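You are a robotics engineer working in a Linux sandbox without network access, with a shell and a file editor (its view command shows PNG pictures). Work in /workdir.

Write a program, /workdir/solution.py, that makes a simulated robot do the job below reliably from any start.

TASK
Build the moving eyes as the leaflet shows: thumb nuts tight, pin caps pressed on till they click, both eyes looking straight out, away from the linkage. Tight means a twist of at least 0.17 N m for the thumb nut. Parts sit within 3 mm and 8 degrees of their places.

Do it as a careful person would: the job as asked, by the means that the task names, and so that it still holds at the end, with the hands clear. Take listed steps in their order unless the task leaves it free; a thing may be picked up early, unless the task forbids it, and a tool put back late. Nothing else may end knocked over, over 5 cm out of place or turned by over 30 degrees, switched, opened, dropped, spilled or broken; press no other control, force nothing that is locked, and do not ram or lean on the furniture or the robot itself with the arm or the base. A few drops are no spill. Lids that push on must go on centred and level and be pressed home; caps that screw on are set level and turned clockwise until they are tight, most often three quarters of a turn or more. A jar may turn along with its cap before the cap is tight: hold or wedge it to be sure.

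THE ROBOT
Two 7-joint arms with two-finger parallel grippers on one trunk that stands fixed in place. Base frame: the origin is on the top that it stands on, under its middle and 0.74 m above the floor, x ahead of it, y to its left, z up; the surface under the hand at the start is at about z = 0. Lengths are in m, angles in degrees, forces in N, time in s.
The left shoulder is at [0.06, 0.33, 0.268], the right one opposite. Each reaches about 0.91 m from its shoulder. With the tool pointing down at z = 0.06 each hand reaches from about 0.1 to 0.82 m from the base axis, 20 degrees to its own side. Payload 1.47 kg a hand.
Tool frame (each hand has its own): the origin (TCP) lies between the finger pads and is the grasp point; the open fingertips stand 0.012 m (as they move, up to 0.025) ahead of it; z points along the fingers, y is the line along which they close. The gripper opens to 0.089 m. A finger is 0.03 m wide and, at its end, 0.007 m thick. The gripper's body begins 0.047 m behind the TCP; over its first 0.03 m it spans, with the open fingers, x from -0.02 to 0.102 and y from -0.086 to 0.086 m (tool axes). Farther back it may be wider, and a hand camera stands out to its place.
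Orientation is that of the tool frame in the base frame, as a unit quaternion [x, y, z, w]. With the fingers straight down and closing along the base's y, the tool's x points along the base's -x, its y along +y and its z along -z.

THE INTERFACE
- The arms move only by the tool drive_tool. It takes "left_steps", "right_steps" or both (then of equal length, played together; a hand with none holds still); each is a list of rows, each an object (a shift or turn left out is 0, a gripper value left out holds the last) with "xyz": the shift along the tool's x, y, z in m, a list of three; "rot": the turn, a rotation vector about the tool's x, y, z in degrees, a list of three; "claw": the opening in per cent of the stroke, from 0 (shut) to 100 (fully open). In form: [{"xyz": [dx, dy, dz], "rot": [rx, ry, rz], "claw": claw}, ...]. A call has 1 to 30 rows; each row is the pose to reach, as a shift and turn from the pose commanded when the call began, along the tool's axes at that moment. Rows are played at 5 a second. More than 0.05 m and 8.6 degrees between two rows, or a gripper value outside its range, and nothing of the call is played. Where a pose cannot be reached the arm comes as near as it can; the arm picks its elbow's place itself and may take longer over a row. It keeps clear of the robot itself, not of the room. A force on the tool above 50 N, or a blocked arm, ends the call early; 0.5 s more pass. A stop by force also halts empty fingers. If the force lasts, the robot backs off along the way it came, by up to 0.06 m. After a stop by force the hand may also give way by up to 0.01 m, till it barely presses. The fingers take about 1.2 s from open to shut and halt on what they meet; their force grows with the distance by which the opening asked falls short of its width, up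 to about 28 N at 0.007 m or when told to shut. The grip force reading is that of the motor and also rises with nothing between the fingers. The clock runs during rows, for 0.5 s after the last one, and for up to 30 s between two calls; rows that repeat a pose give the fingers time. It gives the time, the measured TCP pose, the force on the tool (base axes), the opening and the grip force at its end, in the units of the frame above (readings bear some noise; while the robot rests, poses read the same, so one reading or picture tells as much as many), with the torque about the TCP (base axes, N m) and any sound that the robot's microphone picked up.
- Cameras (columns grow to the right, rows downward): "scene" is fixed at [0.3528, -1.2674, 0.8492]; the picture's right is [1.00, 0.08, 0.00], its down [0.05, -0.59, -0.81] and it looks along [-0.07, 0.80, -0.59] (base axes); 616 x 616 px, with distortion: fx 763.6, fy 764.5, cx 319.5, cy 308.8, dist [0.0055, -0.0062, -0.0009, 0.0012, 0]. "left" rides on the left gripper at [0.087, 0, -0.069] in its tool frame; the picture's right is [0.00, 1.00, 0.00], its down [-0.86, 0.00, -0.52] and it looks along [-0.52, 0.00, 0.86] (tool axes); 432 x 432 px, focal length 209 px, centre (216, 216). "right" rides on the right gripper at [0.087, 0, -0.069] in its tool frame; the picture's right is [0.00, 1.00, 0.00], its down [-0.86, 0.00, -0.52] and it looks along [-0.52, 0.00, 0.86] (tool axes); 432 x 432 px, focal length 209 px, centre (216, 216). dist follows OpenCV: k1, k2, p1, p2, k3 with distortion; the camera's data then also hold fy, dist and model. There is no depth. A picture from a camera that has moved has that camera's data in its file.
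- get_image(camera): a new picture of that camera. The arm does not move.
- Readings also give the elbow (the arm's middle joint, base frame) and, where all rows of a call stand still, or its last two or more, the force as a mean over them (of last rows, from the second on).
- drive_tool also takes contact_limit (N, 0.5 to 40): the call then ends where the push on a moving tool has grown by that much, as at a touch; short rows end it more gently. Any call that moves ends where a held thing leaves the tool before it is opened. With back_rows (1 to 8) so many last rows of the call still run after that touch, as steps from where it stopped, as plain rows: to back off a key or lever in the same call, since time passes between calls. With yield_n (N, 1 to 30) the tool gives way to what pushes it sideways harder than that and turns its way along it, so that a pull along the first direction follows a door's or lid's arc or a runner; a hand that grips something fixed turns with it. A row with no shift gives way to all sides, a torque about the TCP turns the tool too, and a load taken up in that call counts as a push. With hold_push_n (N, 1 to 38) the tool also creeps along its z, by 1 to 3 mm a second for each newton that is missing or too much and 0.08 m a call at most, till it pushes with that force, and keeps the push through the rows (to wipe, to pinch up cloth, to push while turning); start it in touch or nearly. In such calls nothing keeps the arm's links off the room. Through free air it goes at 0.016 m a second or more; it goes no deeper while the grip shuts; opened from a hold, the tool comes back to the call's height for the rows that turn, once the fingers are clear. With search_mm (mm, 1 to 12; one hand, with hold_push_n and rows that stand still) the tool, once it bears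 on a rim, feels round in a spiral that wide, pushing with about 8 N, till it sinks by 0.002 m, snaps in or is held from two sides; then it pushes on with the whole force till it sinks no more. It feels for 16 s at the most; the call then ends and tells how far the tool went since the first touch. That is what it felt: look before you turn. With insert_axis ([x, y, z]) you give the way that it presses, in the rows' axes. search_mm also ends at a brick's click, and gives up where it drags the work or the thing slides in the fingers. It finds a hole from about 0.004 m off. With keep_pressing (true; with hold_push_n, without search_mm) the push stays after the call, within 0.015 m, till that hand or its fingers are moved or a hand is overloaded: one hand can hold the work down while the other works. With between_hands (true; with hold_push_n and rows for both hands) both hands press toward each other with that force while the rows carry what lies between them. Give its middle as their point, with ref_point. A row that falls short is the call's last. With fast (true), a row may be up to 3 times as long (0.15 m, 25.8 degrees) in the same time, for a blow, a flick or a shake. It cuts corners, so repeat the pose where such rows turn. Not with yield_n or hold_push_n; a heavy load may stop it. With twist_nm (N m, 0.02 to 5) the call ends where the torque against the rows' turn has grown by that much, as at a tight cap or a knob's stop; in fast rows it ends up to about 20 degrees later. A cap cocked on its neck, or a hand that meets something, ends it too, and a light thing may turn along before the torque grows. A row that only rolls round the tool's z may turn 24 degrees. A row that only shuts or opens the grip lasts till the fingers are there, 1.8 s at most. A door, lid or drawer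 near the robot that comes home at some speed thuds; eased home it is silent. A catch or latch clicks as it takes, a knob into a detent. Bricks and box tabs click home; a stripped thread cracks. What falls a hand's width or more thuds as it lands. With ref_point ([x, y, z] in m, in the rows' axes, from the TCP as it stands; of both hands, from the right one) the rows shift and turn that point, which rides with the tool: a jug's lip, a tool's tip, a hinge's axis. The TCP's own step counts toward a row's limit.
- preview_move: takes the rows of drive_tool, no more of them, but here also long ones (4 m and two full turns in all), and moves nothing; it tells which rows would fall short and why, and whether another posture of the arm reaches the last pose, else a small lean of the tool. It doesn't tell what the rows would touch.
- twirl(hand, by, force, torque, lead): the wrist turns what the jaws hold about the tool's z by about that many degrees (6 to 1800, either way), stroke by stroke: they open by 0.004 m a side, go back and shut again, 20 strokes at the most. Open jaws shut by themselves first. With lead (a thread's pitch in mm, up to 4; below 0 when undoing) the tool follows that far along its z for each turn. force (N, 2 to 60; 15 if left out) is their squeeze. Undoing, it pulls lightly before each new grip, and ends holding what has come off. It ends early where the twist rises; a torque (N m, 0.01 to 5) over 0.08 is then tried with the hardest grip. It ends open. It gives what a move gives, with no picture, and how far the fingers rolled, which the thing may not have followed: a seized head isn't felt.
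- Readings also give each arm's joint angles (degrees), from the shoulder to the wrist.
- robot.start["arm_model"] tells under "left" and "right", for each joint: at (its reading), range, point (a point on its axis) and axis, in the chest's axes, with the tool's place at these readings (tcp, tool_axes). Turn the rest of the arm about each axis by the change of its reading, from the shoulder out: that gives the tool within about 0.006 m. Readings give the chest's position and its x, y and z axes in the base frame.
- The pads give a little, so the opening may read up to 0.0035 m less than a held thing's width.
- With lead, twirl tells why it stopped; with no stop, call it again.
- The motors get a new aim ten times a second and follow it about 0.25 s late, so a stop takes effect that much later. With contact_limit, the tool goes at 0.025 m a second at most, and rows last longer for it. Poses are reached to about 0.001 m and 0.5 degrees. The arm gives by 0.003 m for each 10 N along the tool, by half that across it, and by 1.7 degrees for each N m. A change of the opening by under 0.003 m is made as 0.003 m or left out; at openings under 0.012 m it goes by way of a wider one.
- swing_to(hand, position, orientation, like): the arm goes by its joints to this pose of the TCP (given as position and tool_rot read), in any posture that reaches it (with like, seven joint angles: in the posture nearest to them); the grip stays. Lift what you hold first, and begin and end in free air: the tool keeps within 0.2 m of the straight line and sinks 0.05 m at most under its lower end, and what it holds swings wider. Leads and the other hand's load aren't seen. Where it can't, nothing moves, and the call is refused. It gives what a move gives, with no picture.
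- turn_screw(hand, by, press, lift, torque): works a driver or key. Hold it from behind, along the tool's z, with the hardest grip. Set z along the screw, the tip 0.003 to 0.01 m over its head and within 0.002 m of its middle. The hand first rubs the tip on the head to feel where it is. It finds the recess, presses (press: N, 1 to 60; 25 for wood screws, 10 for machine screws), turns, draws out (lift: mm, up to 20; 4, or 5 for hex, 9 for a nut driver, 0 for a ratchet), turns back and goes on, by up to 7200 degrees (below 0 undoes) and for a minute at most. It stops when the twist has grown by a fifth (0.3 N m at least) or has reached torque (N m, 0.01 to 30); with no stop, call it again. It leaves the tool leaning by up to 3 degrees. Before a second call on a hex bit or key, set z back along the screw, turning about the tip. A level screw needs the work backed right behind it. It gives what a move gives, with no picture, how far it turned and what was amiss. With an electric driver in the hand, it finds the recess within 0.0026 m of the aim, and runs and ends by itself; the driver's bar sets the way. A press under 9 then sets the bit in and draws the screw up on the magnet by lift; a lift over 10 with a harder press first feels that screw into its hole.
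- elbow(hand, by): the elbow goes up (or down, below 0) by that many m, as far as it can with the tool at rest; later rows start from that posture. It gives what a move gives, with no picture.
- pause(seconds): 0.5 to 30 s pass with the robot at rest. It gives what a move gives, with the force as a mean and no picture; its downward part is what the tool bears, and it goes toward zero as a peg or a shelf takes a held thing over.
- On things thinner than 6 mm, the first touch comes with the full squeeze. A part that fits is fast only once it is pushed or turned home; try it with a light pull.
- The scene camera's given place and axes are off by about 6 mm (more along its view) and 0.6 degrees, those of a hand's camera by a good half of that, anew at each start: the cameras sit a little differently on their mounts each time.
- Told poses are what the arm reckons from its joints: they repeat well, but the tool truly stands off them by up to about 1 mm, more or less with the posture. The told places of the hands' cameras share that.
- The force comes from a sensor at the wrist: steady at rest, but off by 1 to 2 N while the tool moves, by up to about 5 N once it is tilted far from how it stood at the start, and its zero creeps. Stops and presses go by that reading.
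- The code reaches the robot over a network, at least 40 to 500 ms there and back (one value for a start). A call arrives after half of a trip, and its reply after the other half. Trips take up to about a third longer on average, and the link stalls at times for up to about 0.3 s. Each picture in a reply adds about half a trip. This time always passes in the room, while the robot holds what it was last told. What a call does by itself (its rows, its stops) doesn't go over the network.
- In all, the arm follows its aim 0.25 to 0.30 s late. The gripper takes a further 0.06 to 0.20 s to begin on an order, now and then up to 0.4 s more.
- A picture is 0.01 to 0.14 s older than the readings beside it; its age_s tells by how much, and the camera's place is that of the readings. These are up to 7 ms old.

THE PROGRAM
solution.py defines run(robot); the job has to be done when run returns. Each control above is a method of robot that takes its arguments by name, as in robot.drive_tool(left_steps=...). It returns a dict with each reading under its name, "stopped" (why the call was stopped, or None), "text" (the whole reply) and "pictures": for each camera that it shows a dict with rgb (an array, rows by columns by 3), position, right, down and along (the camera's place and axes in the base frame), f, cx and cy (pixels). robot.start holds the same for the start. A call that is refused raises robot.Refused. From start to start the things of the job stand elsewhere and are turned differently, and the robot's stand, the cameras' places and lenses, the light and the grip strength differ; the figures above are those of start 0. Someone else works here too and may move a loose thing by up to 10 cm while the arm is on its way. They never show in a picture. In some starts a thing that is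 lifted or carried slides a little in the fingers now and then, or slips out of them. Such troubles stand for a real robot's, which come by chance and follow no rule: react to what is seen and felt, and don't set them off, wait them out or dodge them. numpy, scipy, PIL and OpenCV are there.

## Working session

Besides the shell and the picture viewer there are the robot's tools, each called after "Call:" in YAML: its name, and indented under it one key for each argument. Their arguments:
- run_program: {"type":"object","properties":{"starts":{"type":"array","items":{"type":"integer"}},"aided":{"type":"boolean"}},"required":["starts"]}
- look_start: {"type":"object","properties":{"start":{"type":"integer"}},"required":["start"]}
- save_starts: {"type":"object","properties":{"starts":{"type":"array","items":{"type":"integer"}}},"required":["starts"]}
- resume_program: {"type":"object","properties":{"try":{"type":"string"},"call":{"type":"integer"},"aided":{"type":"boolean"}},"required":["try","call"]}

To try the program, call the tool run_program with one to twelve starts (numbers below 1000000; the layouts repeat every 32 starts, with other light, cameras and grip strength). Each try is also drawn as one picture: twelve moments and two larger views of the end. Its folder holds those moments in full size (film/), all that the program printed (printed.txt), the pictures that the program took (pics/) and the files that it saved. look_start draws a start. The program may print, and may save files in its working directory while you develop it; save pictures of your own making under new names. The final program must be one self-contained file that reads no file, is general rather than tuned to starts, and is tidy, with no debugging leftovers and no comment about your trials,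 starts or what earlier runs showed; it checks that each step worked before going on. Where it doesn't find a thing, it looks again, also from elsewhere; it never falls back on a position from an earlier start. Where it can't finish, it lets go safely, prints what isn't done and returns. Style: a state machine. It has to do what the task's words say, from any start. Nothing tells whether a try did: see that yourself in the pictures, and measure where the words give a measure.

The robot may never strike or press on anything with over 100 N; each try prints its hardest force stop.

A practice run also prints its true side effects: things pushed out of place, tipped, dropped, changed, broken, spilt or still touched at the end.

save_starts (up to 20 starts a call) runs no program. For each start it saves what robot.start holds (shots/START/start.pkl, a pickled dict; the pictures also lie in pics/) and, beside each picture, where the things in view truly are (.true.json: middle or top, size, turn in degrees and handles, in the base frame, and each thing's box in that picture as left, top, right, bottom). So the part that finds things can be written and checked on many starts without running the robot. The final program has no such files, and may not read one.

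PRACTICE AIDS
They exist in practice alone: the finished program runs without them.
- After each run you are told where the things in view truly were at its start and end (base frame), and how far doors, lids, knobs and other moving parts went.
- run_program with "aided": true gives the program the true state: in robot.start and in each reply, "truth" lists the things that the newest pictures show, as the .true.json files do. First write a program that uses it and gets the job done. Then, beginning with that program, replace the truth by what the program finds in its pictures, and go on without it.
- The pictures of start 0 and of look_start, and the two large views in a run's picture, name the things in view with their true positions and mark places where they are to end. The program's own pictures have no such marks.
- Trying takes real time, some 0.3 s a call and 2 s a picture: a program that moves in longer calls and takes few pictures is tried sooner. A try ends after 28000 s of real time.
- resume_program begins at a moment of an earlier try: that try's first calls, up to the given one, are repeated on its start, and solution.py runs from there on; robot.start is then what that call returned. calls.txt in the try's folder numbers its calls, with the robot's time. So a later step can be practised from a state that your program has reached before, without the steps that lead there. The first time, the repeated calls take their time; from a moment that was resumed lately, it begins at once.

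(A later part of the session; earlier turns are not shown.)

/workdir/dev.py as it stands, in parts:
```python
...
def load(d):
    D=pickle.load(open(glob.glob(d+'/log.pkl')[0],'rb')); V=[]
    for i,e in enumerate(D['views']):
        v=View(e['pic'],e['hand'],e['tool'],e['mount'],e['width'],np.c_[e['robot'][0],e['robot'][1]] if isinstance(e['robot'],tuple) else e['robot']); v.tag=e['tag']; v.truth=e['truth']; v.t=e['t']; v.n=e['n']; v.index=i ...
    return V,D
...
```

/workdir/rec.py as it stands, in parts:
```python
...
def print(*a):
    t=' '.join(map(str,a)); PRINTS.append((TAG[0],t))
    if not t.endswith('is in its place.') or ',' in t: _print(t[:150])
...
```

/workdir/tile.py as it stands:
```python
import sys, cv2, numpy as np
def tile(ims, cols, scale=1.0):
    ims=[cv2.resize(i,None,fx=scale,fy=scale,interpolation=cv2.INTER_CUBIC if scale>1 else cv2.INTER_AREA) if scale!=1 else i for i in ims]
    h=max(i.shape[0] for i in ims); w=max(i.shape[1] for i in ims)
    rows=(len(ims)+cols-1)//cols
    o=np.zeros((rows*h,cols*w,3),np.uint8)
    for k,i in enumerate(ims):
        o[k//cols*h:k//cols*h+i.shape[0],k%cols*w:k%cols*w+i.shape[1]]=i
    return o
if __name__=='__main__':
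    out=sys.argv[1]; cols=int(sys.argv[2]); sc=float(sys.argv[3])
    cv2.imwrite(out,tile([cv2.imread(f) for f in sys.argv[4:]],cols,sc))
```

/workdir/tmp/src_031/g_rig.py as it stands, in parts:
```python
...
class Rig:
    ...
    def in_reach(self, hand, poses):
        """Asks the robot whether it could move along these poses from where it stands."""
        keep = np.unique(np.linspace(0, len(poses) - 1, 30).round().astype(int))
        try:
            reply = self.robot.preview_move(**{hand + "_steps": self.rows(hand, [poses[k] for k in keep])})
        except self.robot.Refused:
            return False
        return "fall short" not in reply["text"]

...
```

```bash
cd /workdir; cp -r src tmp/src_031; python3 ev.py 031_start62 '^4:' full | cut -c1-260 | sed -n '/4:choose/,$p' | tail -n +30 | head -60
```

```text
4:approach n291-294 v70-70 real6 cpu0 dt8 NoWay('the right hand has no way to [0.134 0.076 0.105]')
    292 drive r {'right_steps': 1} [ 0.412  -0.1977  0.1018] F [0.4, 0.0, -0.2] w 0.0296  
    293 swing r {'position': [0.31145723629713884, -0.02596764757354389, 0.10461053855807764], 'like': [41.59204831572332, -2.8505239397486917, 8.6, 142.72139903793843, 1.4950616534274248, 39.97981415466727, 14.330095746982039], 'orientation': [0.9545058037750
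    294 swing r {'position': [0.13377535328116863, 0.0757428410292526, 0.10518379460270719], 'like': [79.68409663144664, 0.29895212050261677, 0.0, 138.94279807587685, -0.009876693145150588, 40.75962830933452, 144.76019149396404], 'orientation': [0.843005989385
4:recover n294-296 v70-71 real2 cpu0 dt1 
    295 drive r {'right_steps': 1} [0.1338 0.0758 0.1301] F [0.1, 0.0, -0.1] w 0.0296  
4:choose n296-296 v71-71 real1 cpu0 dt0 r turn0 lean0 hold0 st135 sc0.68 [0.134 0.076]  
4:approach n296-297 v71-71 real2 cpu0 dt2 NoWay('the right hand has no way to [0.134 0.076 0.105]')
    297 swing r {'position': [0.13377535328116863, 0.0757428410292526, 0.10518379460270719], 'like': [79.68409663144664, 0.29895212050261677, 0.0, 138.94279807587685, -0.009876693145150588, 40.75962830933452, 144.76019149396404], 'orientation': [0.843005989385
4:recover n297-299 v71-72 real2 cpu0 dt1 
    298 drive r {'right_steps': 2} [0.1338 0.0757 0.1304] F [0.2, -0.1, -0.1] w 0.0296  
4:choose n299-299 v72-72 real0 cpu0 dt0 r turn30 lean0 hold0 st105 sc0.67 [0.134 0.076]  
4:approach n299-300 v72-72 real2 cpu0 dt2 NoWay('the right hand has no way to [0.134 0.076 0.105]')
    300 swing r {'position': [0.13377536700498274, 0.07574311005793088, 0.10518364109550532], 'like': [79.68671797440962, 0.29303866617058427, 0.0, 138.94987068925386, -0.009870562932671145, 40.75848171606682, 114.76280768845544], 'orientation': [0.95350110376
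4:recover n300-302 v72-73 real2 cpu0 dt1 
    301 drive r {'right_steps': 1} [0.1332 0.0751 0.1303] F [0.4, -0.1, -0.4] w 0.0296  
4:choose n302-302 v73-73 real0 cpu0 dt0 r turn30 lean0 hold0 st105 sc0.67 [0.134 0.076]  
4:approach n302-303 v73-73 real2 cpu0 dt2 NoWay('the right hand has no way to [0.134 0.076 0.105]')
    303 swing r {'position': [0.13377536700498274, 0.07574311005793088, 0.10518364109550532], 'like': [79.68671797440962, 0.29303866617058427, 0.0, 138.94987068925386, -0.009870562932671145, 40.75848171606682, 114.76280768845544], 'orientation': [0.95350110376
4:recover n303-305 v73-74 real2 cpu0 dt1 
    304 drive r {'right_steps': 2} [0.134  0.0759 0.1302] F [0.4, 0.3, 0.0] w 0.0296  
4:choose n305-305 v74-74 real1 cpu1 dt0 r turn30 lean0 hold0 st105 sc0.67 [0.134 0.076]  
4:approach n305-306 v74-74 real2 cpu0 dt2 NoWay('the right hand has no way to [0.134 0.076 0.105]')
    306 swing r {'position': [0.13377536700498274, 0.07574311005793088, 0.10518364109550532], 'like': [79.68671797440962, 0.29303866617058427, 0.0, 138.94987068925386, -0.009870562932671145, 40.75848171606682, 114.76280768845544], 'orientation': [0.95350110376
4:recover n306-308 v74-75 real2 cpu0 dt1 
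    307 drive r {'right_steps': 2} [0.134  0.0757 0.1305] F [0.5, -0.1, 0.2] w 0.0296  
4:choose n308-308 v75-75 real0 cpu0 dt0 r turn30 lean0 hold0 st105 sc0.67 [0.134 0.076]  
4:approach n308-309 v75-75 real1 cpu0 dt2 NoWay('the right hand has no way to [0.134 0.076 0.105]')
    309 swing r {'position': [0.13377536700498274, 0.07574311005793088, 0.10518364109550532], 'like': [79.68671797440962, 0.29303866617058427, 0.0, 138.94987068925386, -0.009870562932671145, 40.75848171606682, 114.76280768845544], 'orientation': [0.95350110376
4:recover n309-311 v75-76 real2 cpu0 dt1 
    310 drive r {'right_steps': 2} [0.1335 0.0753 0.1305] F [0.3, -0.1, 0.1] w 0.0296  
4:choose n311-311 v76-76 real0 cpu0 dt0 r turn30 lean0 hold0 st105 sc0.67 [0.134 0.076]  
4:approach n311-312 v76-76 real2 cpu0 dt2 NoWay('the right hand has no way to [0.134 0.076 0.105]')
    312 swing r {'position': [0.13377536700498274, 0.07574311005793088, 0.10518364109550532], 'like': [79.68671797440962, 0.29303866617058427, 0.0, 138.94987068925386, -0.009870562932671145, 40.75848171606682, 114.76280768845544], 'orientation': [0.95350110376
4:recover n312-314 v76-77 real2 cpu0 dt1 
    313 drive r {'right_steps': 1} [0.1341 0.0757 0.13  ] F [0.0, -0.1, 0.0] w 0.0296  
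4:choose n314-314 v77-77 real0 cpu0 dt0 r turn30 lean0 hold0 st105 sc0.67 [0.134 0.076]  
4:approach n314-315 v77-77 real2 cpu0 dt2 NoWay('the right hand has no way to [0.134 0.076 0.105]')
    315 swing r {'position': [0.13377536700498274, 0.07574311005793088, 0.10518364109550532], 'like': [79.68671797440962, 0.29303866617058427, 0.0, 138.94987068925386, -0.009870562932671145, 40.75848171606682, 114.76280768845544], 'orientation': [0.95350110376
4:recover n315-317 v77-78 real1 cpu0 dt1 
    316 drive r {'right_steps': 1} [0.1332 0.0755 0.1307] F [0.1, -0.1, -0.1] w 0.0296  
4:choose n317-317 v78-78 real1 cpu0 dt0 r turn45 lean0 hold0 st90 sc0.66 [0.134 0.076]  
4:approach n317-318 v78-78 real2 cpu0 dt2 NoWay('the right hand has no way to [0.134 0.076 0.105]')
    318 swing r {'position': [0.13377539136883865, 0.07574326023075739, 0.10518355271871863], 'like': [79.68700565373051, 0.2896648287588255, 0.0, 138.95390561692233, -0.009868346501016445, 40.75782829859643, 99.76309373894162], 'orientation': [0.9846829966077
4:recover n318-320 v78-79 real2 cpu0 dt1 
    319 drive r {'right_steps': 2} [0.1334 0.0757 0.1299] F [0.2, -0.1, 0.1] w 0.0296  
4:choose n320-320 v79-79 real0 cpu0 dt0 r turn0 lean0 hold0 st135 sc0.66 [0.132 0.076]  
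4:approach n320-321 v79-79 real1 cpu0 dt2 NoWay('the right hand has no way to [0.132 0.076 0.105]')
    321 swing r {'position': [0.13203383444427788, 0.07561690447193314, 0.10518146428877606], 'like': [79.92218123815759, 0.2154659300154169, 0.0, 139.0426169483996, -0.009864763611200126, 40.7434890487483, 100.02662029611895], 'orientation': [0.98463983050616
4:recover n321-323 v79-80 real2 cpu0 dt1 
    322 drive r {'right_steps': 1} [0.1315 0.0756 0.1296] F [0.0, 0.1, 0.0] w 0.0296  
4:choose n323-323 v80-80 real1 cpu1 dt0 r turn330 lean0 hold0 st75 sc0.66 [0.132 0.076]  
4:approach n323-324 v80-80 real3 cpu0 dt6 NoWay('the right hand has no way to [0.132 0.076 0.105]')
    324 swing r {'position': [0.13211279696380496, 0.07572522383922053, 0.1051822038162599], 'like': [79.89333221928449, 0.2406002754078307, 0.0, 139.01256836093015, -0.009890597628713006, 40.74835340019865, -97.33146415568362], 'orientation': [0.0242686622405
4:recover n324-326 v80-81 real2 cpu0 dt1 
    325 drive r {'right_steps': 2} [0.1324 0.0757 0.13  ] F [0.2, 0.1, -0.1] w 0.0296  
4:choose n326-326 v81-81 real0 cpu0 dt0 r turn0 lean0 hold0 st135 sc0.67 [0.134 0.075]  
4:approach n326-327 v81-81 real4 cpu0 dt6 NoWay('the right hand has no way to [0.134 0.075 0.105]')
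    327 swing r {'position': [0.13355302468545058, 0.07536897127285669, 0.10518158270503439], 'like': [79.70809207186231, 0.21941865257063914, 0.0, 139.03789212823906, -0.009864790576424224, 40.74425192061904, 98.51532809997519], 'orientation': [0.986553187092
4:recover n327-329 v81-82 real2 cpu0 dt1 
```

```bash
cd /workdir && python3 ev.py 031_start48 '^[13]:' | cut -c1-170 | head -120; python3 ev.py 031_start48 '^4:' full | cut -c1-200 | head -40
```

```text
1:choose n116-116 v27-27 real0 cpu0 dt0 r turn0 lean-22 hold0 st180 sc0.59 [ 0.622 -0.254]  
1:approach n116-121 v27-28 real6 cpu0 dt8 Trouble('the motor strap is not where it was')
1:recover n121-123 v28-29 real2 cpu0 dt2 
1:choose n123-123 v29-29 real0 cpu0 dt0 
1:search n123-128 v29-30 real6 cpu0 dt9 
1:choose n128-128 v30-30 real0 cpu0 dt0 r turn0 lean-22 hold0 st180 sc0.59 [ 0.622 -0.253]  
1:approach n128-134 v30-31 real7 cpu0 dt10 Trouble('the motor strap is not where it was')
1:recover n134-136 v31-32 real2 cpu0 dt2 
1:choose n136-136 v32-32 real0 cpu0 dt0 
1:search n136-141 v32-33 real6 cpu0 dt10 
1:choose n141-141 v33-33 real0 cpu0 dt0 r turn0 lean-22 hold0 st180 sc0.59 [ 0.622 -0.252]  
1:approach n141-147 v33-34 real6 cpu0 dt11 Trouble('the motor strap is not where it was')
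1:recover n147-149 v34-35 real2 cpu0 dt2 
1:choose n149-149 v35-35 real0 cpu0 dt0 
1:search n149-154 v35-36 real5 cpu0 dt8 
1:choose n154-154 v36-36 real0 cpu0 dt0 r turn0 lean-22 hold0 st180 sc0.59 [ 0.622 -0.252]  
1:approach n154-160 v36-37 real5 cpu0 dt8 Trouble('the motor strap is not where it was')
1:recover n160-162 v37-38 real1 cpu0 dt2 
1:choose n162-162 v38-38 real0 cpu0 dt0 
1:search n162-167 v38-39 real6 cpu0 dt9 
1:choose n167-167 v39-39 real0 cpu0 dt0 r turn0 lean-22 hold0 st180 sc0.59 [ 0.622 -0.253]  
1:approach n167-172 v39-40 real5 cpu0 dt9 
1:grasp n172-177 v40-41 real6 cpu0 dt9 
1:carry n177-181 v41-42 real5 cpu0 dt5 
1:aim n181-184 v42-43 real4 cpu0 dt4 
1:insert n184-188 v43-43 real12 cpu0 dt14 
1:release n188-190 v43-43 real2 cpu0 dt3 
1:verify n190-191 v43-44 real1 cpu0 dt0 
3:choose n258-258 v62-62 real9 cpu8 dt0 r turn300 lean0 hold0 st195 sc0.21 [ 0.52  -0.249]  
3:approach n258-269 v62-63 real19 cpu1 dt26 
3:grasp n269-272 v63-64 real4 cpu0 dt5 Trouble('the thumb nut is not where it was')
3:recover n272-274 v64-65 real2 cpu0 dt2 
3:choose n274-274 v65-65 real8 cpu7 dt0 r turn165 lean0 hold0 st300 sc0.21 [ 0.564 -0.285]  
3:approach n274-278 v65-66 real11 cpu0 dt17 
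3:grasp n278-283 v66-67 real8 cpu0 dt9 
3:carry n283-287 v67-67 real10 cpu0 dt8 NoWay('the right hand has no way to [ 0.274 -0.36   0.138]')
3:recover n287-288 v67-67 real2 cpu0 dt1 
3:set_down n288-296 v67-68 real16 cpu0 dt15 
3:choose n296-296 v68-68 real0 cpu0 dt0 r turn165 lean0 hold0 st300 sc1.00 [ 0.564 -0.285] [ 0.52 -0.23] 
3:inspect n296-308 v68-71 real14 cpu1 dt17 
3:choose n308-308 v71-71 real10 cpu10 dt0 r turn165 lean0 hold0 st270 sc0.20 [ 0.52 -0.23]  
3:approach n308-314 v71-72 real14 cpu0 dt21 
3:grasp n314-319 v72-73 real8 cpu0 dt9 
3:carry n319-323 v73-73 real11 cpu1 dt9 NoWay('the right hand has no way to [ 0.283 -0.37   0.138]')
3:recover n323-324 v73-73 real2 cpu0 dt1 
3:set_down n324-332 v73-74 real17 cpu0 dt15 
3:choose n332-332 v74-74 real0 cpu0 dt0 r turn165 lean0 hold0 st270 sc1.00 [ 0.52  -0.231] [ 0.52 -0.23] 
3:inspect n332-344 v74-77 real15 cpu1 dt17 
3:choose n344-344 v77-77 real12 cpu12 dt0 r turn195 lean0 hold0 st270 sc0.19 [ 0.519 -0.229]  
3:approach n344-350 v77-78 real18 cpu0 dt23 
3:grasp n350-355 v78-79 real8 cpu0 dt9 
3:carry n355-359 v79-79 real11 cpu0 dt9 NoWay('the right hand has no way to [ 0.248 -0.406  0.098]')
3:recover n359-360 v79-79 real2 cpu0 dt1 
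3:set_down n360-368 v79-80 real17 cpu0 dt16 
3:choose n368-368 v80-80 real0 cpu0 dt0 r turn195 lean0 hold0 st270 sc1.00 [ 0.52  -0.229] [ 0.52 -0.51] 
3:inspect n368-382 v80-83 real18 cpu2 dt21 
3:choose n382-382 v83-83 real8 cpu8 dt0 r turn120 lean0 hold0 st285 sc0.14 [ 0.52  -0.509]  
3:approach n382-388 v83-84 real13 cpu0 dt19 
3:grasp n388-393 v84-85 real8 cpu0 dt9 
3:carry n393-397 v85-85 real15 cpu1 dt10 NoWay('the right hand has no way to [ 0.286 -0.382  0.097]')
3:recover n397-398 v85-85 real2 cpu1 dt1 
3:set_down n398-406 v85-86 real19 cpu0 dt15 
3:choose n406-406 v86-86 real0 cpu0 dt0 r turn120 lean0 hold0 st285 sc1.00 [ 0.52 -0.51] [ 0.52 -0.53] 
3:inspect n406-420 v86-89 real18 cpu1 dt20 
3:choose n420-420 v89-89 real9 cpu8 dt0 r turn210 lean0 hold0 st285 sc0.08 [ 0.52 -0.53]  
3:approach n420-426 v89-90 real11 cpu0 dt17 
3:grasp n426-431 v90-91 real8 cpu0 dt9 
3:carry n431-435 v91-91 real16 cpu0 dt10 NoWay('the right hand has no way to [ 0.261 -0.356  0.138]')
3:recover n435-436 v91-91 real2 cpu0 dt2 
3:set_down n436-444 v91-92 real18 cpu0 dt15 
3:choose n444-444 v92-92 real0 cpu0 dt0 r turn210 lean0 hold0 st285 sc1.00 [ 0.521 -0.53 ] [ 0.52 -0.51] 
3:inspect n444-458 v92-95 real17 cpu1 dt21 
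3:choose n458-458 v95-95 real8 cpu8 dt0 r turn255 lean0 hold0 st180 sc0.08 [ 0.521 -0.51 ]  
3:approach n458-464 v95-96 real13 cpu0 dt19 
3:grasp n464-469 v96-97 real7 cpu0 dt9 
3:carry n469-473 v97-97 real13 cpu1 dt9 NoWay('the right hand has no way to [ 0.239 -0.396  0.138]')
3:recover n473-474 v97-97 real2 cpu0 dt1 
3:set_down n474-475 v97-97 real3 cpu0 dt2 Trouble('the part slipped out of the right hand')
3:recover n475-477 v97-98 real2 cpu0 dt1 
3:choose n477-477 v98-98 real0 cpu0 dt0 r turn255 lean0 hold0 st180 sc1.00 [ 0.521 -0.51 ] [ 0.48 -0.51] 
3:hunt n477-491 v98-101 real18 cpu3 dt19 
3:choose n491-491 v101-101 real0 cpu0 dt0 r turn255 lean0 hold0 st180 sc1.00 [ 0.521 -0.51 ] [ 0.48 -0.51] 
3:inspect n491-503 v101-104 real15 cpu1 dt18 
3:choose n503-503 v104-104 real8 cpu8 dt0 r turn210 lean0 hold0 st255 sc0.08 [ 0.584 -0.425]  
3:approach n503-509 v104-105 real13 cpu0 dt20 Trouble('the thumb nut is not where it was')
3:recover n509-511 v105-106 real2 cpu0 dt2 
3:choose n511-511 v106-106 real4 cpu4 dt0 r turn255 lean0 hold0 st240 sc0.08 [ 0.526 -0.575]  
3:approach n511-515 v106-107 real10 cpu0 dt14 
3:grasp n515-521 v107-108 real8 cpu0 dt11 
3:carry n521-524 v108-108 real9 cpu0 dt9 NoWay('the right hand has no way to [ 0.262 -0.409  0.097]')
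3:recover n524-525 v108-108 real2 cpu0 dt1 
3:set_down n525-533 v108-109 real14 cpu0 dt15 
3:choose n533-533 v109-109 real0 cpu0 dt0 r turn255 lean0 hold0 st240 sc1.00 [ 0.523 -0.578] [ 0.5  -0.53] 
3:inspect n533-546 v109-112 real16 cpu1 dt21 
3:choose n546-546 v112-112 real8 cpu8 dt0 r turn165 lean0 hold0 st210 sc0.06 [ 0.499 -0.533]  
3:approach n546-552 v112-113 real11 cpu0 dt18 
3:grasp n552-557 v113-114 real7 cpu0 dt9 
3:carry n557-561 v114-114 real11 cpu0 dt9 NoWay('the right hand has no way to [ 0.236 -0.371  0.138]')
3:recover n561-562 v114-114 real2 cpu0 dt1 
3:set_down n562-570 v114-115 real14 cpu0 dt14 
3:choose n570-570 v115-115 real0 cpu0 dt0 r turn165 lean0 hold0 st210 sc1.00 [ 0.501 -0.532] [ 0.5  -0.49] 
3:inspect n570-583 v115-118 real14 cpu1 dt19 
3:choose n583-583 v118-118 real8 cpu8 dt0 r turn225 lean0 hold0 st150 sc0.07 [ 0.499 -0.489]  
3:approach n583-589 v118-119 real11 cpu0 dt19 
3:grasp n589-594 v119-120 real7 cpu0 dt9 
3:carry n594-602 v120-121 real12 cpu0 dt10 
3:aim n602-605 v121-122 real4 cpu0 dt4 
3:insert n605-607 v122-122 real24 cpu0 dt12 
3:run_down n607-637 v122-132 real184 cpu1 dt108 Trouble('the nut is not on its stud')
3:recover n637-639 v132-133 real2 cpu0 dt2 
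3:choose n639-639 v133-133 real0 cpu0 dt0 r turn225 lean0 hold0 st150 sc0.07 [ 0.499 -0.486]  
3:hunt n639-657 v133-136 real20 cpu5 dt24 
3:resume n657-663 v136-137 real8 cpu1 dt14 
3:run_down n663-663 v137-137 real0 cpu0 dt0 
3:release n663-665 v137-137 real2 cpu0 dt3 
3:verify n665-666 v137-138 real1 cpu0 dt0 
4:choose n666-666 v138-138 real0 cpu0 dt0 r turn270 lean0 hold0 st0.0 sc0.05 [ 0.262 -0.382]  
4:inspect n666-677 v138-141 real11 cpu1 dt14 
    668 drive r {'right_steps': 5} [ 0.2924 -0.3074  0.1196] F [-0.3, 0.2, 0.5] w 0.0409  
    669 drive r {'right_steps': 1} [ 0.2923 -0.3075  0.1195] F [-0.2, -0.1, 0.4] w 0.0888  
    671 swing r {'position': [0.29206751426404265, -0.23910386115528873, 0.12000413004069324], 'like': [21.432514774293328, -37.4393385199426, 0.0, 168.36143891282734, -0.0005096504587906438, 49.07701
    673 drive r {'right_steps': 3} [ 0.2919 -0.2392  0.12  ] F [0.0, 0.0, 0.4] w 0.0888  
    676 drive r {'right_steps': 14} [ 0.2126 -0.2387  0.1704] F [-0.1, 0.2, 0.3] w 0.0888  
4:choose n677-677 v141-141 real0 cpu0 dt0 r turn270 lean0 hold0 st0.0 sc0.05 [ 0.262 -0.382]  
4:tighten n677-713 v141-142 real199 cpu2 dt152 Trouble('the second nut does not get tight')
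    678 swing r {'position': [0.35149639396708804, -0.2943789138844606, 0.18101688194521404], 'like': [14.771696498364037, -33.024222262643114, -6.35, 154.66528162795683, -5.999319352708592, 58.256918
    679 swing r {'position': [0.46618567725325893, -0.4371557025164405, 0.10000662667358734], 'like': [-14.756607003271926, 2.2515554747137645, 0.0, 137.63056325591367, 0.0013612945828169658, 40.11383
    680 swing r {'position': [0.5014109844321214, -0.4912952274802278, 0.09228954852845894], 'like': [16.476167471710546, 6.853333200264361, -34.362256708318554, 140.82241014191047, -38.3, 19.80342899
    681 swing r {'position': [0.5075419189119506, -0.4459987976013065, 0.08739505760699795], 'like': [43.35233494342109, 11.306666400528721, -64.22451341663711, 144.34482028382092, -77.2, -1.093142005
    682 swing r {'position': [0.4194091980777401, -0.3823498786919755, 0.07766711857284275], 'like': [70.22850241513163, 15.759999600793082, -94.08677012495565, 147.8672304257314, -116.1, -21.98971300
    683 swing r {'position': [0.2607468369677345, -0.38270914188374583, 0.1035902841888581], 'like': [97.10466988684217, 20.21333280105744, -123.9490268332742, 151.38964056764186, -155.0, -42.88628401
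    685 drive r {'right_steps': 3} [ 0.26   -0.3831  0.1025] F [0.3, 0.2, 0.2] w 0.0888  
    686 drive r {'right_steps': 1} [ 0.2601 -0.3831  0.1029] F [-0.2, 0.1, 0.1] w 0.0367  
    688 drive r {'right_steps': 3} [ 0.2613 -0.3835  0.0891] F [0.2, 0.1, 0.5] w 0.0367  
    689 drive r {'right_steps': 8, 'contact_limit': 6} [ 0.2613 -0.3837  0.0682] F [0.3, 0.2, 0.6] w 0.0367  
    690 twirl r {'by': 150, 'lead': 1.0, 'torque': 0.25} [ 0.2613 -0.3836  0.0683] F [0.2, 0.3, 0.5] w 0.0381  
    691 drive r {'right_steps': 7} [ 0.262  -0.3845  0.0677] F [0.2, 0.1, 0.3] w 0.0381  
    692 twirl r {'by': 150, 'lead': 1.0, 'torque': 0.25} [ 0.261  -0.3836  0.0681] F [-0.1, 0.3, 0.3] w 0.0375  
    693 drive r {'right_steps': 7} [ 0.2609 -0.3837  0.0681] F [0.2, 0.2, 0.6] w 0.0375  
    694 twirl r {'by': 150, 'lead': 1.0, 'torque': 0.25} [ 0.2615 -0.3831  0.0678] F [-0.1, 0.0, 0.5] w 0.0375  
    695 drive r {'right_steps': 7} [ 0.2613 -0.3824  0.0673] F [0.3, 0.7, -0.2] w 0.0375  
    696 twirl r {'by': 150, 'lead': 1.0, 'torque': 0.25} [ 0.2609 -0.3832  0.0675] F [0.2, 0.4, -0.1] w 0.0375  
    697 drive r {'right_steps': 7} [ 0.261  -0.3832  0.0671] F [0.1, 0.5, 0.2] w 0.0375  
    698 twirl r {'by': 150, 'lead': 1.0, 'torque': 0.25} [ 0.2619 -0.3832  0.0669] F [0.2, 0.4, 0.3] w 0.0381  
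    699 drive r {'right_steps': 7} [ 0.2616 -0.3832  0.0663] F [0.2, 0.2, 0.4] w 0.0381  
    700 twirl r {'by': 150, 'lead': 1.0, 'torque': 0.25} [ 0.2615 -0.3833  0.0663] F [0.3, 0.2, 0.2] w 0.0381  
    701 drive r {'right_steps': 7} [ 0.2625 -0.3834  0.0663] F [0.1, 0.4, 0.7] w 0.0381  
    702 twirl r {'by': 150, 'lead': 1.0, 'torque': 0.25} [ 0.2621 -0.3836  0.0663] F [0.0, 0.3, 0.4] w 0.0381  
    703 drive r {'right_steps': 7} [ 0.262  -0.3832  0.0656] F [0.6, 0.6, 0.7] w 0.0381  
    704 twirl r {'by': 150, 'lead': 1.0, 'torque': 0.25} [ 0.2612 -0.3833  0.0658] F [0.4, 0.3, 0.5] w 0.0381  
    705 drive r {'right_steps': 7} [ 0.2617 -0.3838  0.0652] F [0.1, 0.4, 0.1] w 0.0381  
    706 twirl r {'by': 150, 'lead': 1.0, 'torque': 0.25} [ 0.2618 -0.3831  0.0654] F [0.0, 0.5, 0.3] w 0.0375  
    707 drive r {'right_steps': 7} [ 0.2622 -0.3833  0.0649] F [-0.3, 0.1, 0.4] w 0.0375  
    708 twirl r {'by': 150, 'lead': 1.0, 'torque': 0.25} [ 0.2614 -0.3831  0.065 ] F [0.4, 0.4, 0.2] w 0.0375  
    709 drive r {'right_steps': 7} [ 0.2621 -0.3832  0.0645] F [0.6, -0.1, 0.6] w 0.0375  
    710 twirl r {'by': 150, 'lead': 1.0, 'torque': 0.25} [ 0.2613 -0.3829  0.0646] F [0.3, 0.4, 0.3] w 0.0375  Traceback (most recent call last):
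  File "/workdir/ev.py", line 14, in <module>
    print('   ',c[0],c[1][:5],h[0],{k:(len(v) if 'steps' in k else v) for k,v in c[2].items() if k!='hand'},np.array(r[h+'_position']).round(4),'F',r[h+'_ft_force'],'w',r[h+'_grip_width'],r['stopped'] or '',r.get('heard',''))
    ~~~~~^^^^^^^^^^^^^^^^^^^^^^^^^^^^^^^^^^^^^^^^^^^^^^^^^^^^^^^^^^^^^^^^^^^^^^^^^^^^^^^^^^^^^^^^^^^^^^^^^^^^^^^^^^^^^^^^^^^^^^^^^^^^^^^^^^^^^^^^^^^^^^^^^^^^^^^^^^^^^^^^^^^^^^^^^^^^^^^^^^^^^^^^^^^^^^^^^^^^^^^^^^^^^^^^^^^^^^^^
BrokenPipeError: [Errno 32] Broken pipe
```

```bash
cd /workdir && python3 - <<'EOF'
from dev import *
V,D=load('runs/031_start62')
for c in D['calls']:
    if c[0] in(293,294,297): print(c[0],np.round(c[2]['like'],1),c[3]['right_joint angles'],c[3]['stopped'])
V,D=load('runs/031_start48')
for c in D['calls']:
    if 283<c[0]<=287 or 594<c[0]<=601 or 319<c[0]<=323: print(c[0],c[1],np.round(c[2].get('like',0),1),c[3].get('right_joint angles'),c[3].get('right_position'),c[3].get('stopped'),c[3]['text'][:200] if c[1]=='preview_move' else '')
for c in D['calls']:
    if c[1]=='twirl' and 600<c[0]<720: print(c[0],c[3]['right_position'],c[3]['right_torque'],c[3]['right_gripper_force'],c[3]['text'][:260].replace('\n',' | '),c[3].get('heard'))
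for v in V[122:146]:
    print(v.index,v.tag,[(t['centre'],t['yaw'],t['tilt']) for t in v.truth or [] if t['name'] in('thumb nut','motor strap')])
EOF
```

```text
293 [ 41.6  -2.9   8.6 142.7   1.5  40.   14.3] [36.2, -3.0, 14.1, 142.7, 1.8, 39.9, 14.2] None
294 [ 79.7   0.3   0.  138.9  -0.   40.8 144.8] [48.1, 0.4, 31.7, 138.8, -0.4, 40.9, 145.0] None
297 [ 79.7   0.3   0.  138.9  -0.   40.8 144.8] [47.9, 0.5, 31.8, 138.7, -0.4, 41.0, 144.9] None
284 drive_tool 0 [3.2, 14.2, 2.1, 117.2, -0.7, 48.9, -151.8] [0.564, -0.2843, 0.1238] None 
285 swing_to [  28.1   16.9  -29.8  124.7  -39.    23.9 -117.2] [25.4, 16.5, -27.1, 124.5, -39.9, 24.5, -116.8] [0.615, -0.3771, 0.1219] None 
286 swing_to [ 53.1  19.6 -61.8 132.2 -77.4  -1.1 -82.6] [50.7, 18.5, -59.2, 131.8, -79.9, 0.0, -80.6] [0.5995, -0.3588, 0.1273] None 
287 drive_tool 0 [54.2, -15.9, -63.7, 154.6, -70.4, 13.1, -107.3] [0.473, -0.3354, 0.1139] None 
320 drive_tool 0 [8.3, 8.0, 3.9, 125.5, -0.7, 46.3, -148.0] [0.521, -0.2314, 0.1248] None 
321 swing_to [  30.8   11.9  -27.7  130.5  -39.    22.1 -107.2] [27.7, 11.7, -24.7, 130.4, -39.9, 22.4, -106.6] [0.5895, -0.3268, 0.1191] None 
322 swing_to [ 53.2  15.9 -59.4 135.6 -77.3  -2.1 -66.3] [50.6, 15.0, -56.7, 135.0, -80.9, -1.2, -63.6] [0.5806, -0.3282, 0.1185] None 
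323 drive_tool 0 [49.5, -13.6, -58.5, 156.9, -59.2, 9.0, -92.2] [0.4651, -0.3239, 0.1069] None 
595 drive_tool 0 [-17.4, 7.3, -2.4, 126.5, 0.4, 46.3, -82.8] [0.4983, -0.4875, 0.124] None 
596 swing_to [ 14.1  12.8 -36.3 133.3 -38.5  21.8 -44.5] [13.0, 12.6, -35.2, 133.4, -39.7, 21.7, -43.5] [0.5207, -0.5485, 0.1025] None 
597 swing_to [ 45.7  18.3 -70.1 140.2 -77.4  -2.7  -6.2] [45.2, 17.9, -69.6, 140.0, -78.7, -2.3, -5.0] [0.5221, -0.4901, 0.0996] None 
598 swing_to [  77.2   23.9 -104.   147.  -116.3  -27.2   32.1] [76.2, 25.6, -103.8, 147.6, -113.4, -28.9, 29.3] [0.4192, -0.4035, 0.0996] None 
599 swing_to [ 108.7   29.4 -137.8  153.9 -155.2  -51.8   70.4] [102.6, 32.7, -134.5, 154.6, -151.2, -53.5, 64.3] [0.2363, -0.3711, 0.1378] None 
600 preview_move 0 None None None every row is in reach
601 drive_tool 0 [99.1, 25.9, -127.8, 157.1, -149.9, -44.0, 65.3] [0.2376, -0.3716, 0.0976] None 
608 [0.2619, -0.3828, 0.0632] [-0.05, -0.07, 0.01] 0.0 t: 1216.2 | left_position: [0.0441, 0.1432, 0.6057] | left_tool_rot: [0.999, -0.044, 0.0, 0.0] | left_ft_force: [-1.7, -0.3, -0.3] | left_mean force: [-1.57, -0.24, -0.55] | left_torque: [0.06, -0.26, -0.02] | left_grip_width: 0.0412 | left_gripper_force: 0.0 | left_joint ang None
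611 [0.2617, -0.3833, 0.0642] [0.02, 0.0, 0.0] 0.1 t: 1227.0 | left_position: [0.0441, 0.1431, 0.6057] | left_tool_rot: [0.999, -0.044, 0.0, 0.0] | left_ft_force: [-1.6, -0.2, -0.6] | left_mean force: [-1.57, -0.3, -0.63] | left_torque: [0.04, -0.25, -0.02] | left_grip_width: 0.0412 | left_gripper_force: 0.1 | left_joint angl None
614 [0.2618, -0.3833, 0.0632] [0.01, -0.01, 0.0] 0.1 t: 1238.2 | left_position: [0.0441, 0.1431, 0.6057] | left_tool_rot: [0.999, -0.044, 0.0, 0.0] | left_ft_force: [-1.7, -0.4, -0.5] | left_mean force: [-1.57, -0.28, -0.64] | left_torque: [0.08, -0.26, -0.02] | left_grip_width: 0.0412 | left_gripper_force: 0.1 | left_joint ang None
617 [0.2617, -0.3838, 0.0642] [-0.03, 0.0, 0.0] 0.0 t: 1249.0 | left_position: [0.0441, 0.1431, 0.6057] | left_tool_rot: [0.999, -0.044, 0.0, 0.0] | left_ft_force: [-1.5, -0.1, -0.8] | left_mean force: [-1.6, -0.2, -0.68] | left_torque: [0.04, -0.23, -0.02] | left_grip_width: 0.0412 | left_gripper_force: 0.1 | left_joint angle None
620 [0.2619, -0.3836, 0.064] [0.01, -0.02, 0.0] 0.1 t: 1259.9 | left_position: [0.0441, 0.1431, 0.6057] | left_tool_rot: [0.999, -0.044, 0.0, 0.0] | left_ft_force: [-1.6, -0.2, -0.5] | left_mean force: [-1.59, -0.21, -0.59] | left_torque: [0.05, -0.25, -0.02] | left_grip_width: 0.0412 | left_gripper_force: 0.0 | left_joint ang None
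623 [0.2619, -0.3833, 0.064] [0.03, -0.06, 0.0] 0.0 t: 1270.8 | left_position: [0.0441, 0.1431, 0.6057] | left_tool_rot: [0.999, -0.044, 0.0, 0.0] | left_ft_force: [-1.8, -0.1, -0.5] | left_mean force: [-1.64, -0.18, -0.53] | left_torque: [0.03, -0.28, -0.02] | left_grip_width: 0.0412 | left_gripper_force: 0.1 | left_joint ang None
626 [0.2625, -0.3836, 0.0631] [0.0, -0.04, 0.0] 0.2 t: 1281.4 | left_position: [0.0441, 0.1431, 0.6057] | left_tool_rot: [0.999, -0.044, 0.0, 0.0] | left_ft_force: [-1.5, -0.2, -0.5] | left_mean force: [-1.6, -0.15, -0.56] | left_torque: [0.04, -0.24, -0.02] | left_grip_width: 0.0412 | left_gripper_force: 0.0 | left_joint angl None
629 [0.2622, -0.3832, 0.0641] [0.01, -0.04, -0.01] 0.0 t: 1292.9 | left_position: [0.0441, 0.1431, 0.6057] | left_tool_rot: [0.999, -0.044, 0.0, 0.0] | left_ft_force: [-1.5, -0.3, -0.4] | left_mean force: [-1.55, -0.19, -0.59] | left_torque: [0.06, -0.24, -0.02] | left_grip_width: 0.0412 | left_gripper_force: 0.1 | left_joint ang None
632 [0.2623, -0.3834, 0.0639] [-0.04, -0.03, 0.01] 0.1 t: 1303.8 | left_position: [0.0441, 0.1431, 0.6057] | left_tool_rot: [0.999, -0.044, 0.0, 0.0] | left_ft_force: [-1.8, 0.0, -0.5] | left_mean force: [-1.6, -0.15, -0.58] | left_torque: [0.01, -0.27, -0.02] | left_grip_width: 0.0412 | left_gripper_force: 0.0 | left_joint angle None
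635 [0.2621, -0.3831, 0.0629] [0.01, 0.0, 0.0] 0.0 t: 1314.7 | left_position: [0.0441, 0.1431, 0.6057] | left_tool_rot: [0.999, -0.044, 0.0, 0.0] | left_ft_force: [-1.6, -0.1, -0.6] | left_mean force: [-1.65, -0.14, -0.53] | left_torque: [0.04, -0.25, -0.02] | left_grip_width: 0.0412 | left_gripper_force: 0.1 | left_joint ang None
690 [0.2613, -0.3836, 0.0683] [-0.03, 0.0, 0.0] 0.0 t: 1402.8 | left_position: [0.0441, 0.1431, 0.6057] | left_tool_rot: [0.999, -0.044, 0.0, 0.0] | left_ft_force: [-1.3, 0.0, -0.5] | left_mean force: [-1.5, 0.08, -0.6] | left_torque: [0.01, -0.2, -0.02] | left_grip_width: 0.0412 | left_gripper_force: 0.1 | left_joint angles:  None
692 [0.261, -0.3836, 0.0681] [-0.04, -0.04, 0.0] 0.1 t: 1413.9 | left_position: [0.0441, 0.1431, 0.6057] | left_tool_rot: [0.999, -0.044, 0.0, 0.0] | left_ft_force: [-1.5, 0.1, -0.7] | left_mean force: [-1.45, 0.12, -0.59] | left_torque: [-0.01, -0.23, -0.02] | left_grip_width: 0.0412 | left_gripper_force: 0.0 | left_joint angl None
694 [0.2615, -0.3831, 0.0678] [0.0, -0.04, 0.01] 0.0 t: 1424.8 | left_position: [0.0441, 0.1431, 0.6057] | left_tool_rot: [0.999, -0.044, 0.0, 0.0] | left_ft_force: [-1.8, 0.2, -0.4] | left_mean force: [-1.53, 0.2, -0.53] | left_torque: [-0.01, -0.27, -0.02] | left_grip_width: 0.0412 | left_gripper_force: 0.0 | left_joint angle None
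696 [0.2609, -0.3832, 0.0675] [-0.05, 0.0, 0.0] 0.0 t: 1435.7 | left_position: [0.0441, 0.1431, 0.6057] | left_tool_rot: [0.999, -0.044, 0.0, 0.0] | left_ft_force: [-1.7, 0.1, -0.5] | left_mean force: [-1.64, 0.25, -0.53] | left_torque: [-0.01, -0.26, -0.02] | left_grip_width: 0.0412 | left_gripper_force: 0.1 | left_joint angl None
698 [0.2619, -0.3832, 0.0669] [-0.06, 0.0, 0.01] 0.0 t: 1446.8 | left_position: [0.0441, 0.1431, 0.6057] | left_tool_rot: [0.999, -0.044, 0.0, 0.0] | left_ft_force: [-1.7, 0.3, -0.6] | left_mean force: [-1.73, 0.24, -0.49] | left_torque: [-0.04, -0.27, -0.01] | left_grip_width: 0.0412 | left_gripper_force: 0.0 | left_joint angl None
700 [0.2615, -0.3833, 0.0663] [-0.02, 0.02, 0.01] 0.1 t: 1457.4 | left_position: [0.0441, 0.1431, 0.6057] | left_tool_rot: [0.999, -0.044, 0.0, 0.0] | left_ft_force: [-1.6, 0.1, -0.4] | left_mean force: [-1.72, 0.25, -0.46] | left_torque: [-0.01, -0.25, -0.02] | left_grip_width: 0.0412 | left_gripper_force: 0.0 | left_joint angl None
702 [0.2621, -0.3836, 0.0663] [-0.04, -0.03, 0.0] 0.0 t: 1468.4 | left_position: [0.0441, 0.1431, 0.6057] | left_tool_rot: [0.999, -0.044, 0.0, 0.0] | left_ft_force: [-1.7, 0.1, -0.5] | left_mean force: [-1.68, 0.28, -0.52] | left_torque: [-0.01, -0.26, -0.02] | left_grip_width: 0.0412 | left_gripper_force: 0.0 | left_joint angl None
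704 [0.2612, -0.3833, 0.0658] [-0.03, 0.03, 0.01] 0.0 t: 1479.3 | left_position: [0.0441, 0.1431, 0.6057] | left_tool_rot: [0.999, -0.044, 0.0, 0.0] | left_ft_force: [-1.7, 0.2, -0.4] | left_mean force: [-1.73, 0.25, -0.4] | left_torque: [-0.02, -0.26, -0.02] | left_grip_width: 0.0412 | left_gripper_force: 0.1 | left_joint angle None
706 [0.2618, -0.3831, 0.0654] [-0.06, -0.03, 0.0] 0.0 t: 1490.0 | left_position: [0.0441, 0.1431, 0.6057] | left_tool_rot: [0.999, -0.044, 0.0, 0.0] | left_ft_force: [-1.7, 0.2, -0.4] | left_mean force: [-1.66, 0.22, -0.48] | left_torque: [-0.02, -0.26, -0.02] | left_grip_width: 0.0412 | left_gripper_force: 0.1 | left_joint angl None
708 [0.2614, -0.3831, 0.065] [-0.06, 0.03, 0.01] 0.1 t: 1501.2 | left_position: [0.0441, 0.1431, 0.6057] | left_tool_rot: [0.999, -0.044, 0.0, 0.0] | left_ft_force: [-1.7, 0.3, -0.5] | left_mean force: [-1.64, 0.22, -0.43] | left_torque: [-0.03, -0.26, -0.02] | left_grip_width: 0.0412 | left_gripper_force: 0.1 | left_joint angl None
710 [0.2613, -0.3829, 0.0646] [-0.06, 0.01, 0.01] 0.1 t: 1512.1 | left_position: [0.0441, 0.1431, 0.6057] | left_tool_rot: [0.999, -0.044, 0.0, 0.0] | left_ft_force: [-1.7, 0.3, -0.6] | left_mean force: [-1.65, 0.33, -0.41] | left_torque: [-0.04, -0.26, -0.02] | left_grip_width: 0.0412 | left_gripper_force: 0.1 | left_joint angl None
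712 [0.2605, -0.3829, 0.0643] [-0.08, 0.01, 0.01] 0.2 t: 1523.2 | left_position: [0.0441, 0.1431, 0.6057] | left_tool_rot: [0.999, -0.044, 0.0, 0.0] | left_ft_force: [-1.7, 0.4, -0.3] | left_mean force: [-1.71, 0.32, -0.41] | left_torque: [-0.05, -0.26, -0.02] | left_grip_width: 0.0412 | left_gripper_force: 0.1 | left_joint angl None
122 3:run_down [([0.239, -0.362, 0.035], -43.0, 1), ([0.261, -0.383, 0.045], 138.0, 179), ([0.218, -0.341, 0.046], -170.0, 0)]
123 3:run_down [([0.24, -0.362, 0.035], -44.0, 1), ([0.261, -0.383, 0.045], 15.0, 179), ([0.218, -0.341, 0.046], -170.0, 0)]
124 3:run_down [([0.239, -0.363, 0.035], -44.0, 1), ([0.261, -0.383, 0.045], -104.0, 179), ([0.218, -0.341, 0.046], -170.0, 0)]
125 3:run_down [([0.24, -0.363, 0.035], -45.0, 1), ([0.261, -0.384, 0.045], 136.0, 179), ([0.218, -0.341, 0.046], -170.0, 0)]
126 3:run_down [([0.24, -0.363, 0.035], -45.0, 1), ([0.261, -0.383, 0.045], 16.0, 179), ([0.218, -0.341, 0.046], -170.0, 0)]
127 3:run_down [([0.239, -0.363, 0.035], -44.0, 1), ([0.261, -0.383, 0.045], -104.0, 179), ([0.218, -0.341, 0.046], -170.0, 0)]
128 3:run_down [([0.239, -0.363, 0.035], -44.0, 1), ([0.261, -0.383, 0.045], 136.0, 179), ([0.218, -0.341, 0.046], -170.0, 0)]
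129 3:run_down [([0.239, -0.363, 0.035], -44.0, 1), ([0.261, -0.383, 0.045], 16.0, 179), ([0.218, -0.341, 0.046], -169.0, 0)]
130 3:run_down [([0.239, -0.363, 0.035], -44.0, 1), ([0.261, -0.383, 0.045], -104.0, 179), ([0.218, -0.341, 0.046], -169.0, 0)]
131 3:run_down [([0.239, -0.363, 0.035], -44.0, 0), ([0.261, -0.383, 0.045], 136.0, 180), ([0.218, -0.341, 0.046], -169.0, 0)]
132 3:recover [([0.239, -0.363, 0.035], -44.0, 0), ([0.261, -0.383, 0.045], 136.0, 180), ([0.218, -0.341, 0.046], -169.0, 0)]
133 3:hunt [([0.239, -0.363, 0.035], -44.0, 0), ([0.261, -0.383, 0.045], 136.0, 180), ([0.218, -0.341, 0.046], -169.0, 0)]
134 3:hunt [([0.239, -0.363, 0.035], -44.0, 0), ([0.261, -0.383, 0.045], 136.0, 180), ([0.218, -0.341, 0.046], -169.0, 0)]
135 3:hunt [([0.239, -0.363, 0.035], -44.0, 0), ([0.261, -0.383, 0.045], 136.0, 180), ([0.218, -0.341, 0.046], -169.0, 0)]
136 3:resume [([0.239, -0.363, 0.035], -44.0, 0), ([0.261, -0.383, 0.045], 136.0, 180), ([0.218, -0.341, 0.046], -169.0, 0)]
137 3:verify [([0.239, -0.363, 0.035], -44.0, 0), ([0.261, -0.383, 0.045], 136.0, 180), ([0.218, -0.341, 0.046], -169.0, 0)]
138 4:inspect [([0.239, -0.363, 0.035], -44.0, 0), ([0.261, -0.383, 0.045], 136.0, 180), ([0.218, -0.341, 0.046], -169.0, 0)]
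139 4:inspect [([0.239, -0.363, 0.035], -44.0, 0), ([0.261, -0.383, 0.045], 136.0, 180), ([0.218, -0.341, 0.046], -169.0, 0)]
140 4:inspect [([0.239, -0.363, 0.035], -44.0, 0), ([0.261, -0.383, 0.045], 136.0, 180), ([0.218, -0.341, 0.046], -169.0, 0)]
141 4:tighten [([0.239, -0.363, 0.035], -44.0, 0), ([0.261, -0.383, 0.045], 136.0, 180), ([0.218, -0.341, 0.046], -169.0, 0)]
142 4:recover [([0.239, -0.363, 0.035], -44.0, 1), ([0.261, -0.383, 0.045], 132.0, 179), ([0.218, -0.341, 0.046], -169.0, 0)]
143 4:tighten [([0.239, -0.363, 0.035], -44.0, 1), ([0.261, -0.383, 0.045], 132.0, 179), ([0.218, -0.341, 0.046], -169.0, 0)]
144 4:recover [([0.239, -0.362, 0.035], -45.0, 0), ([0.261, -0.384, 0.045], 124.0, 180), ([0.218, -0.341, 0.046], -169.0, 0)]
145 4:tighten [([0.239, -0.362, 0.035], -45.0, 0), ([0.261, -0.384, 0.045], 124.0, 180), ([0.218, -0.341, 0.046], -169.0, 0)]
```

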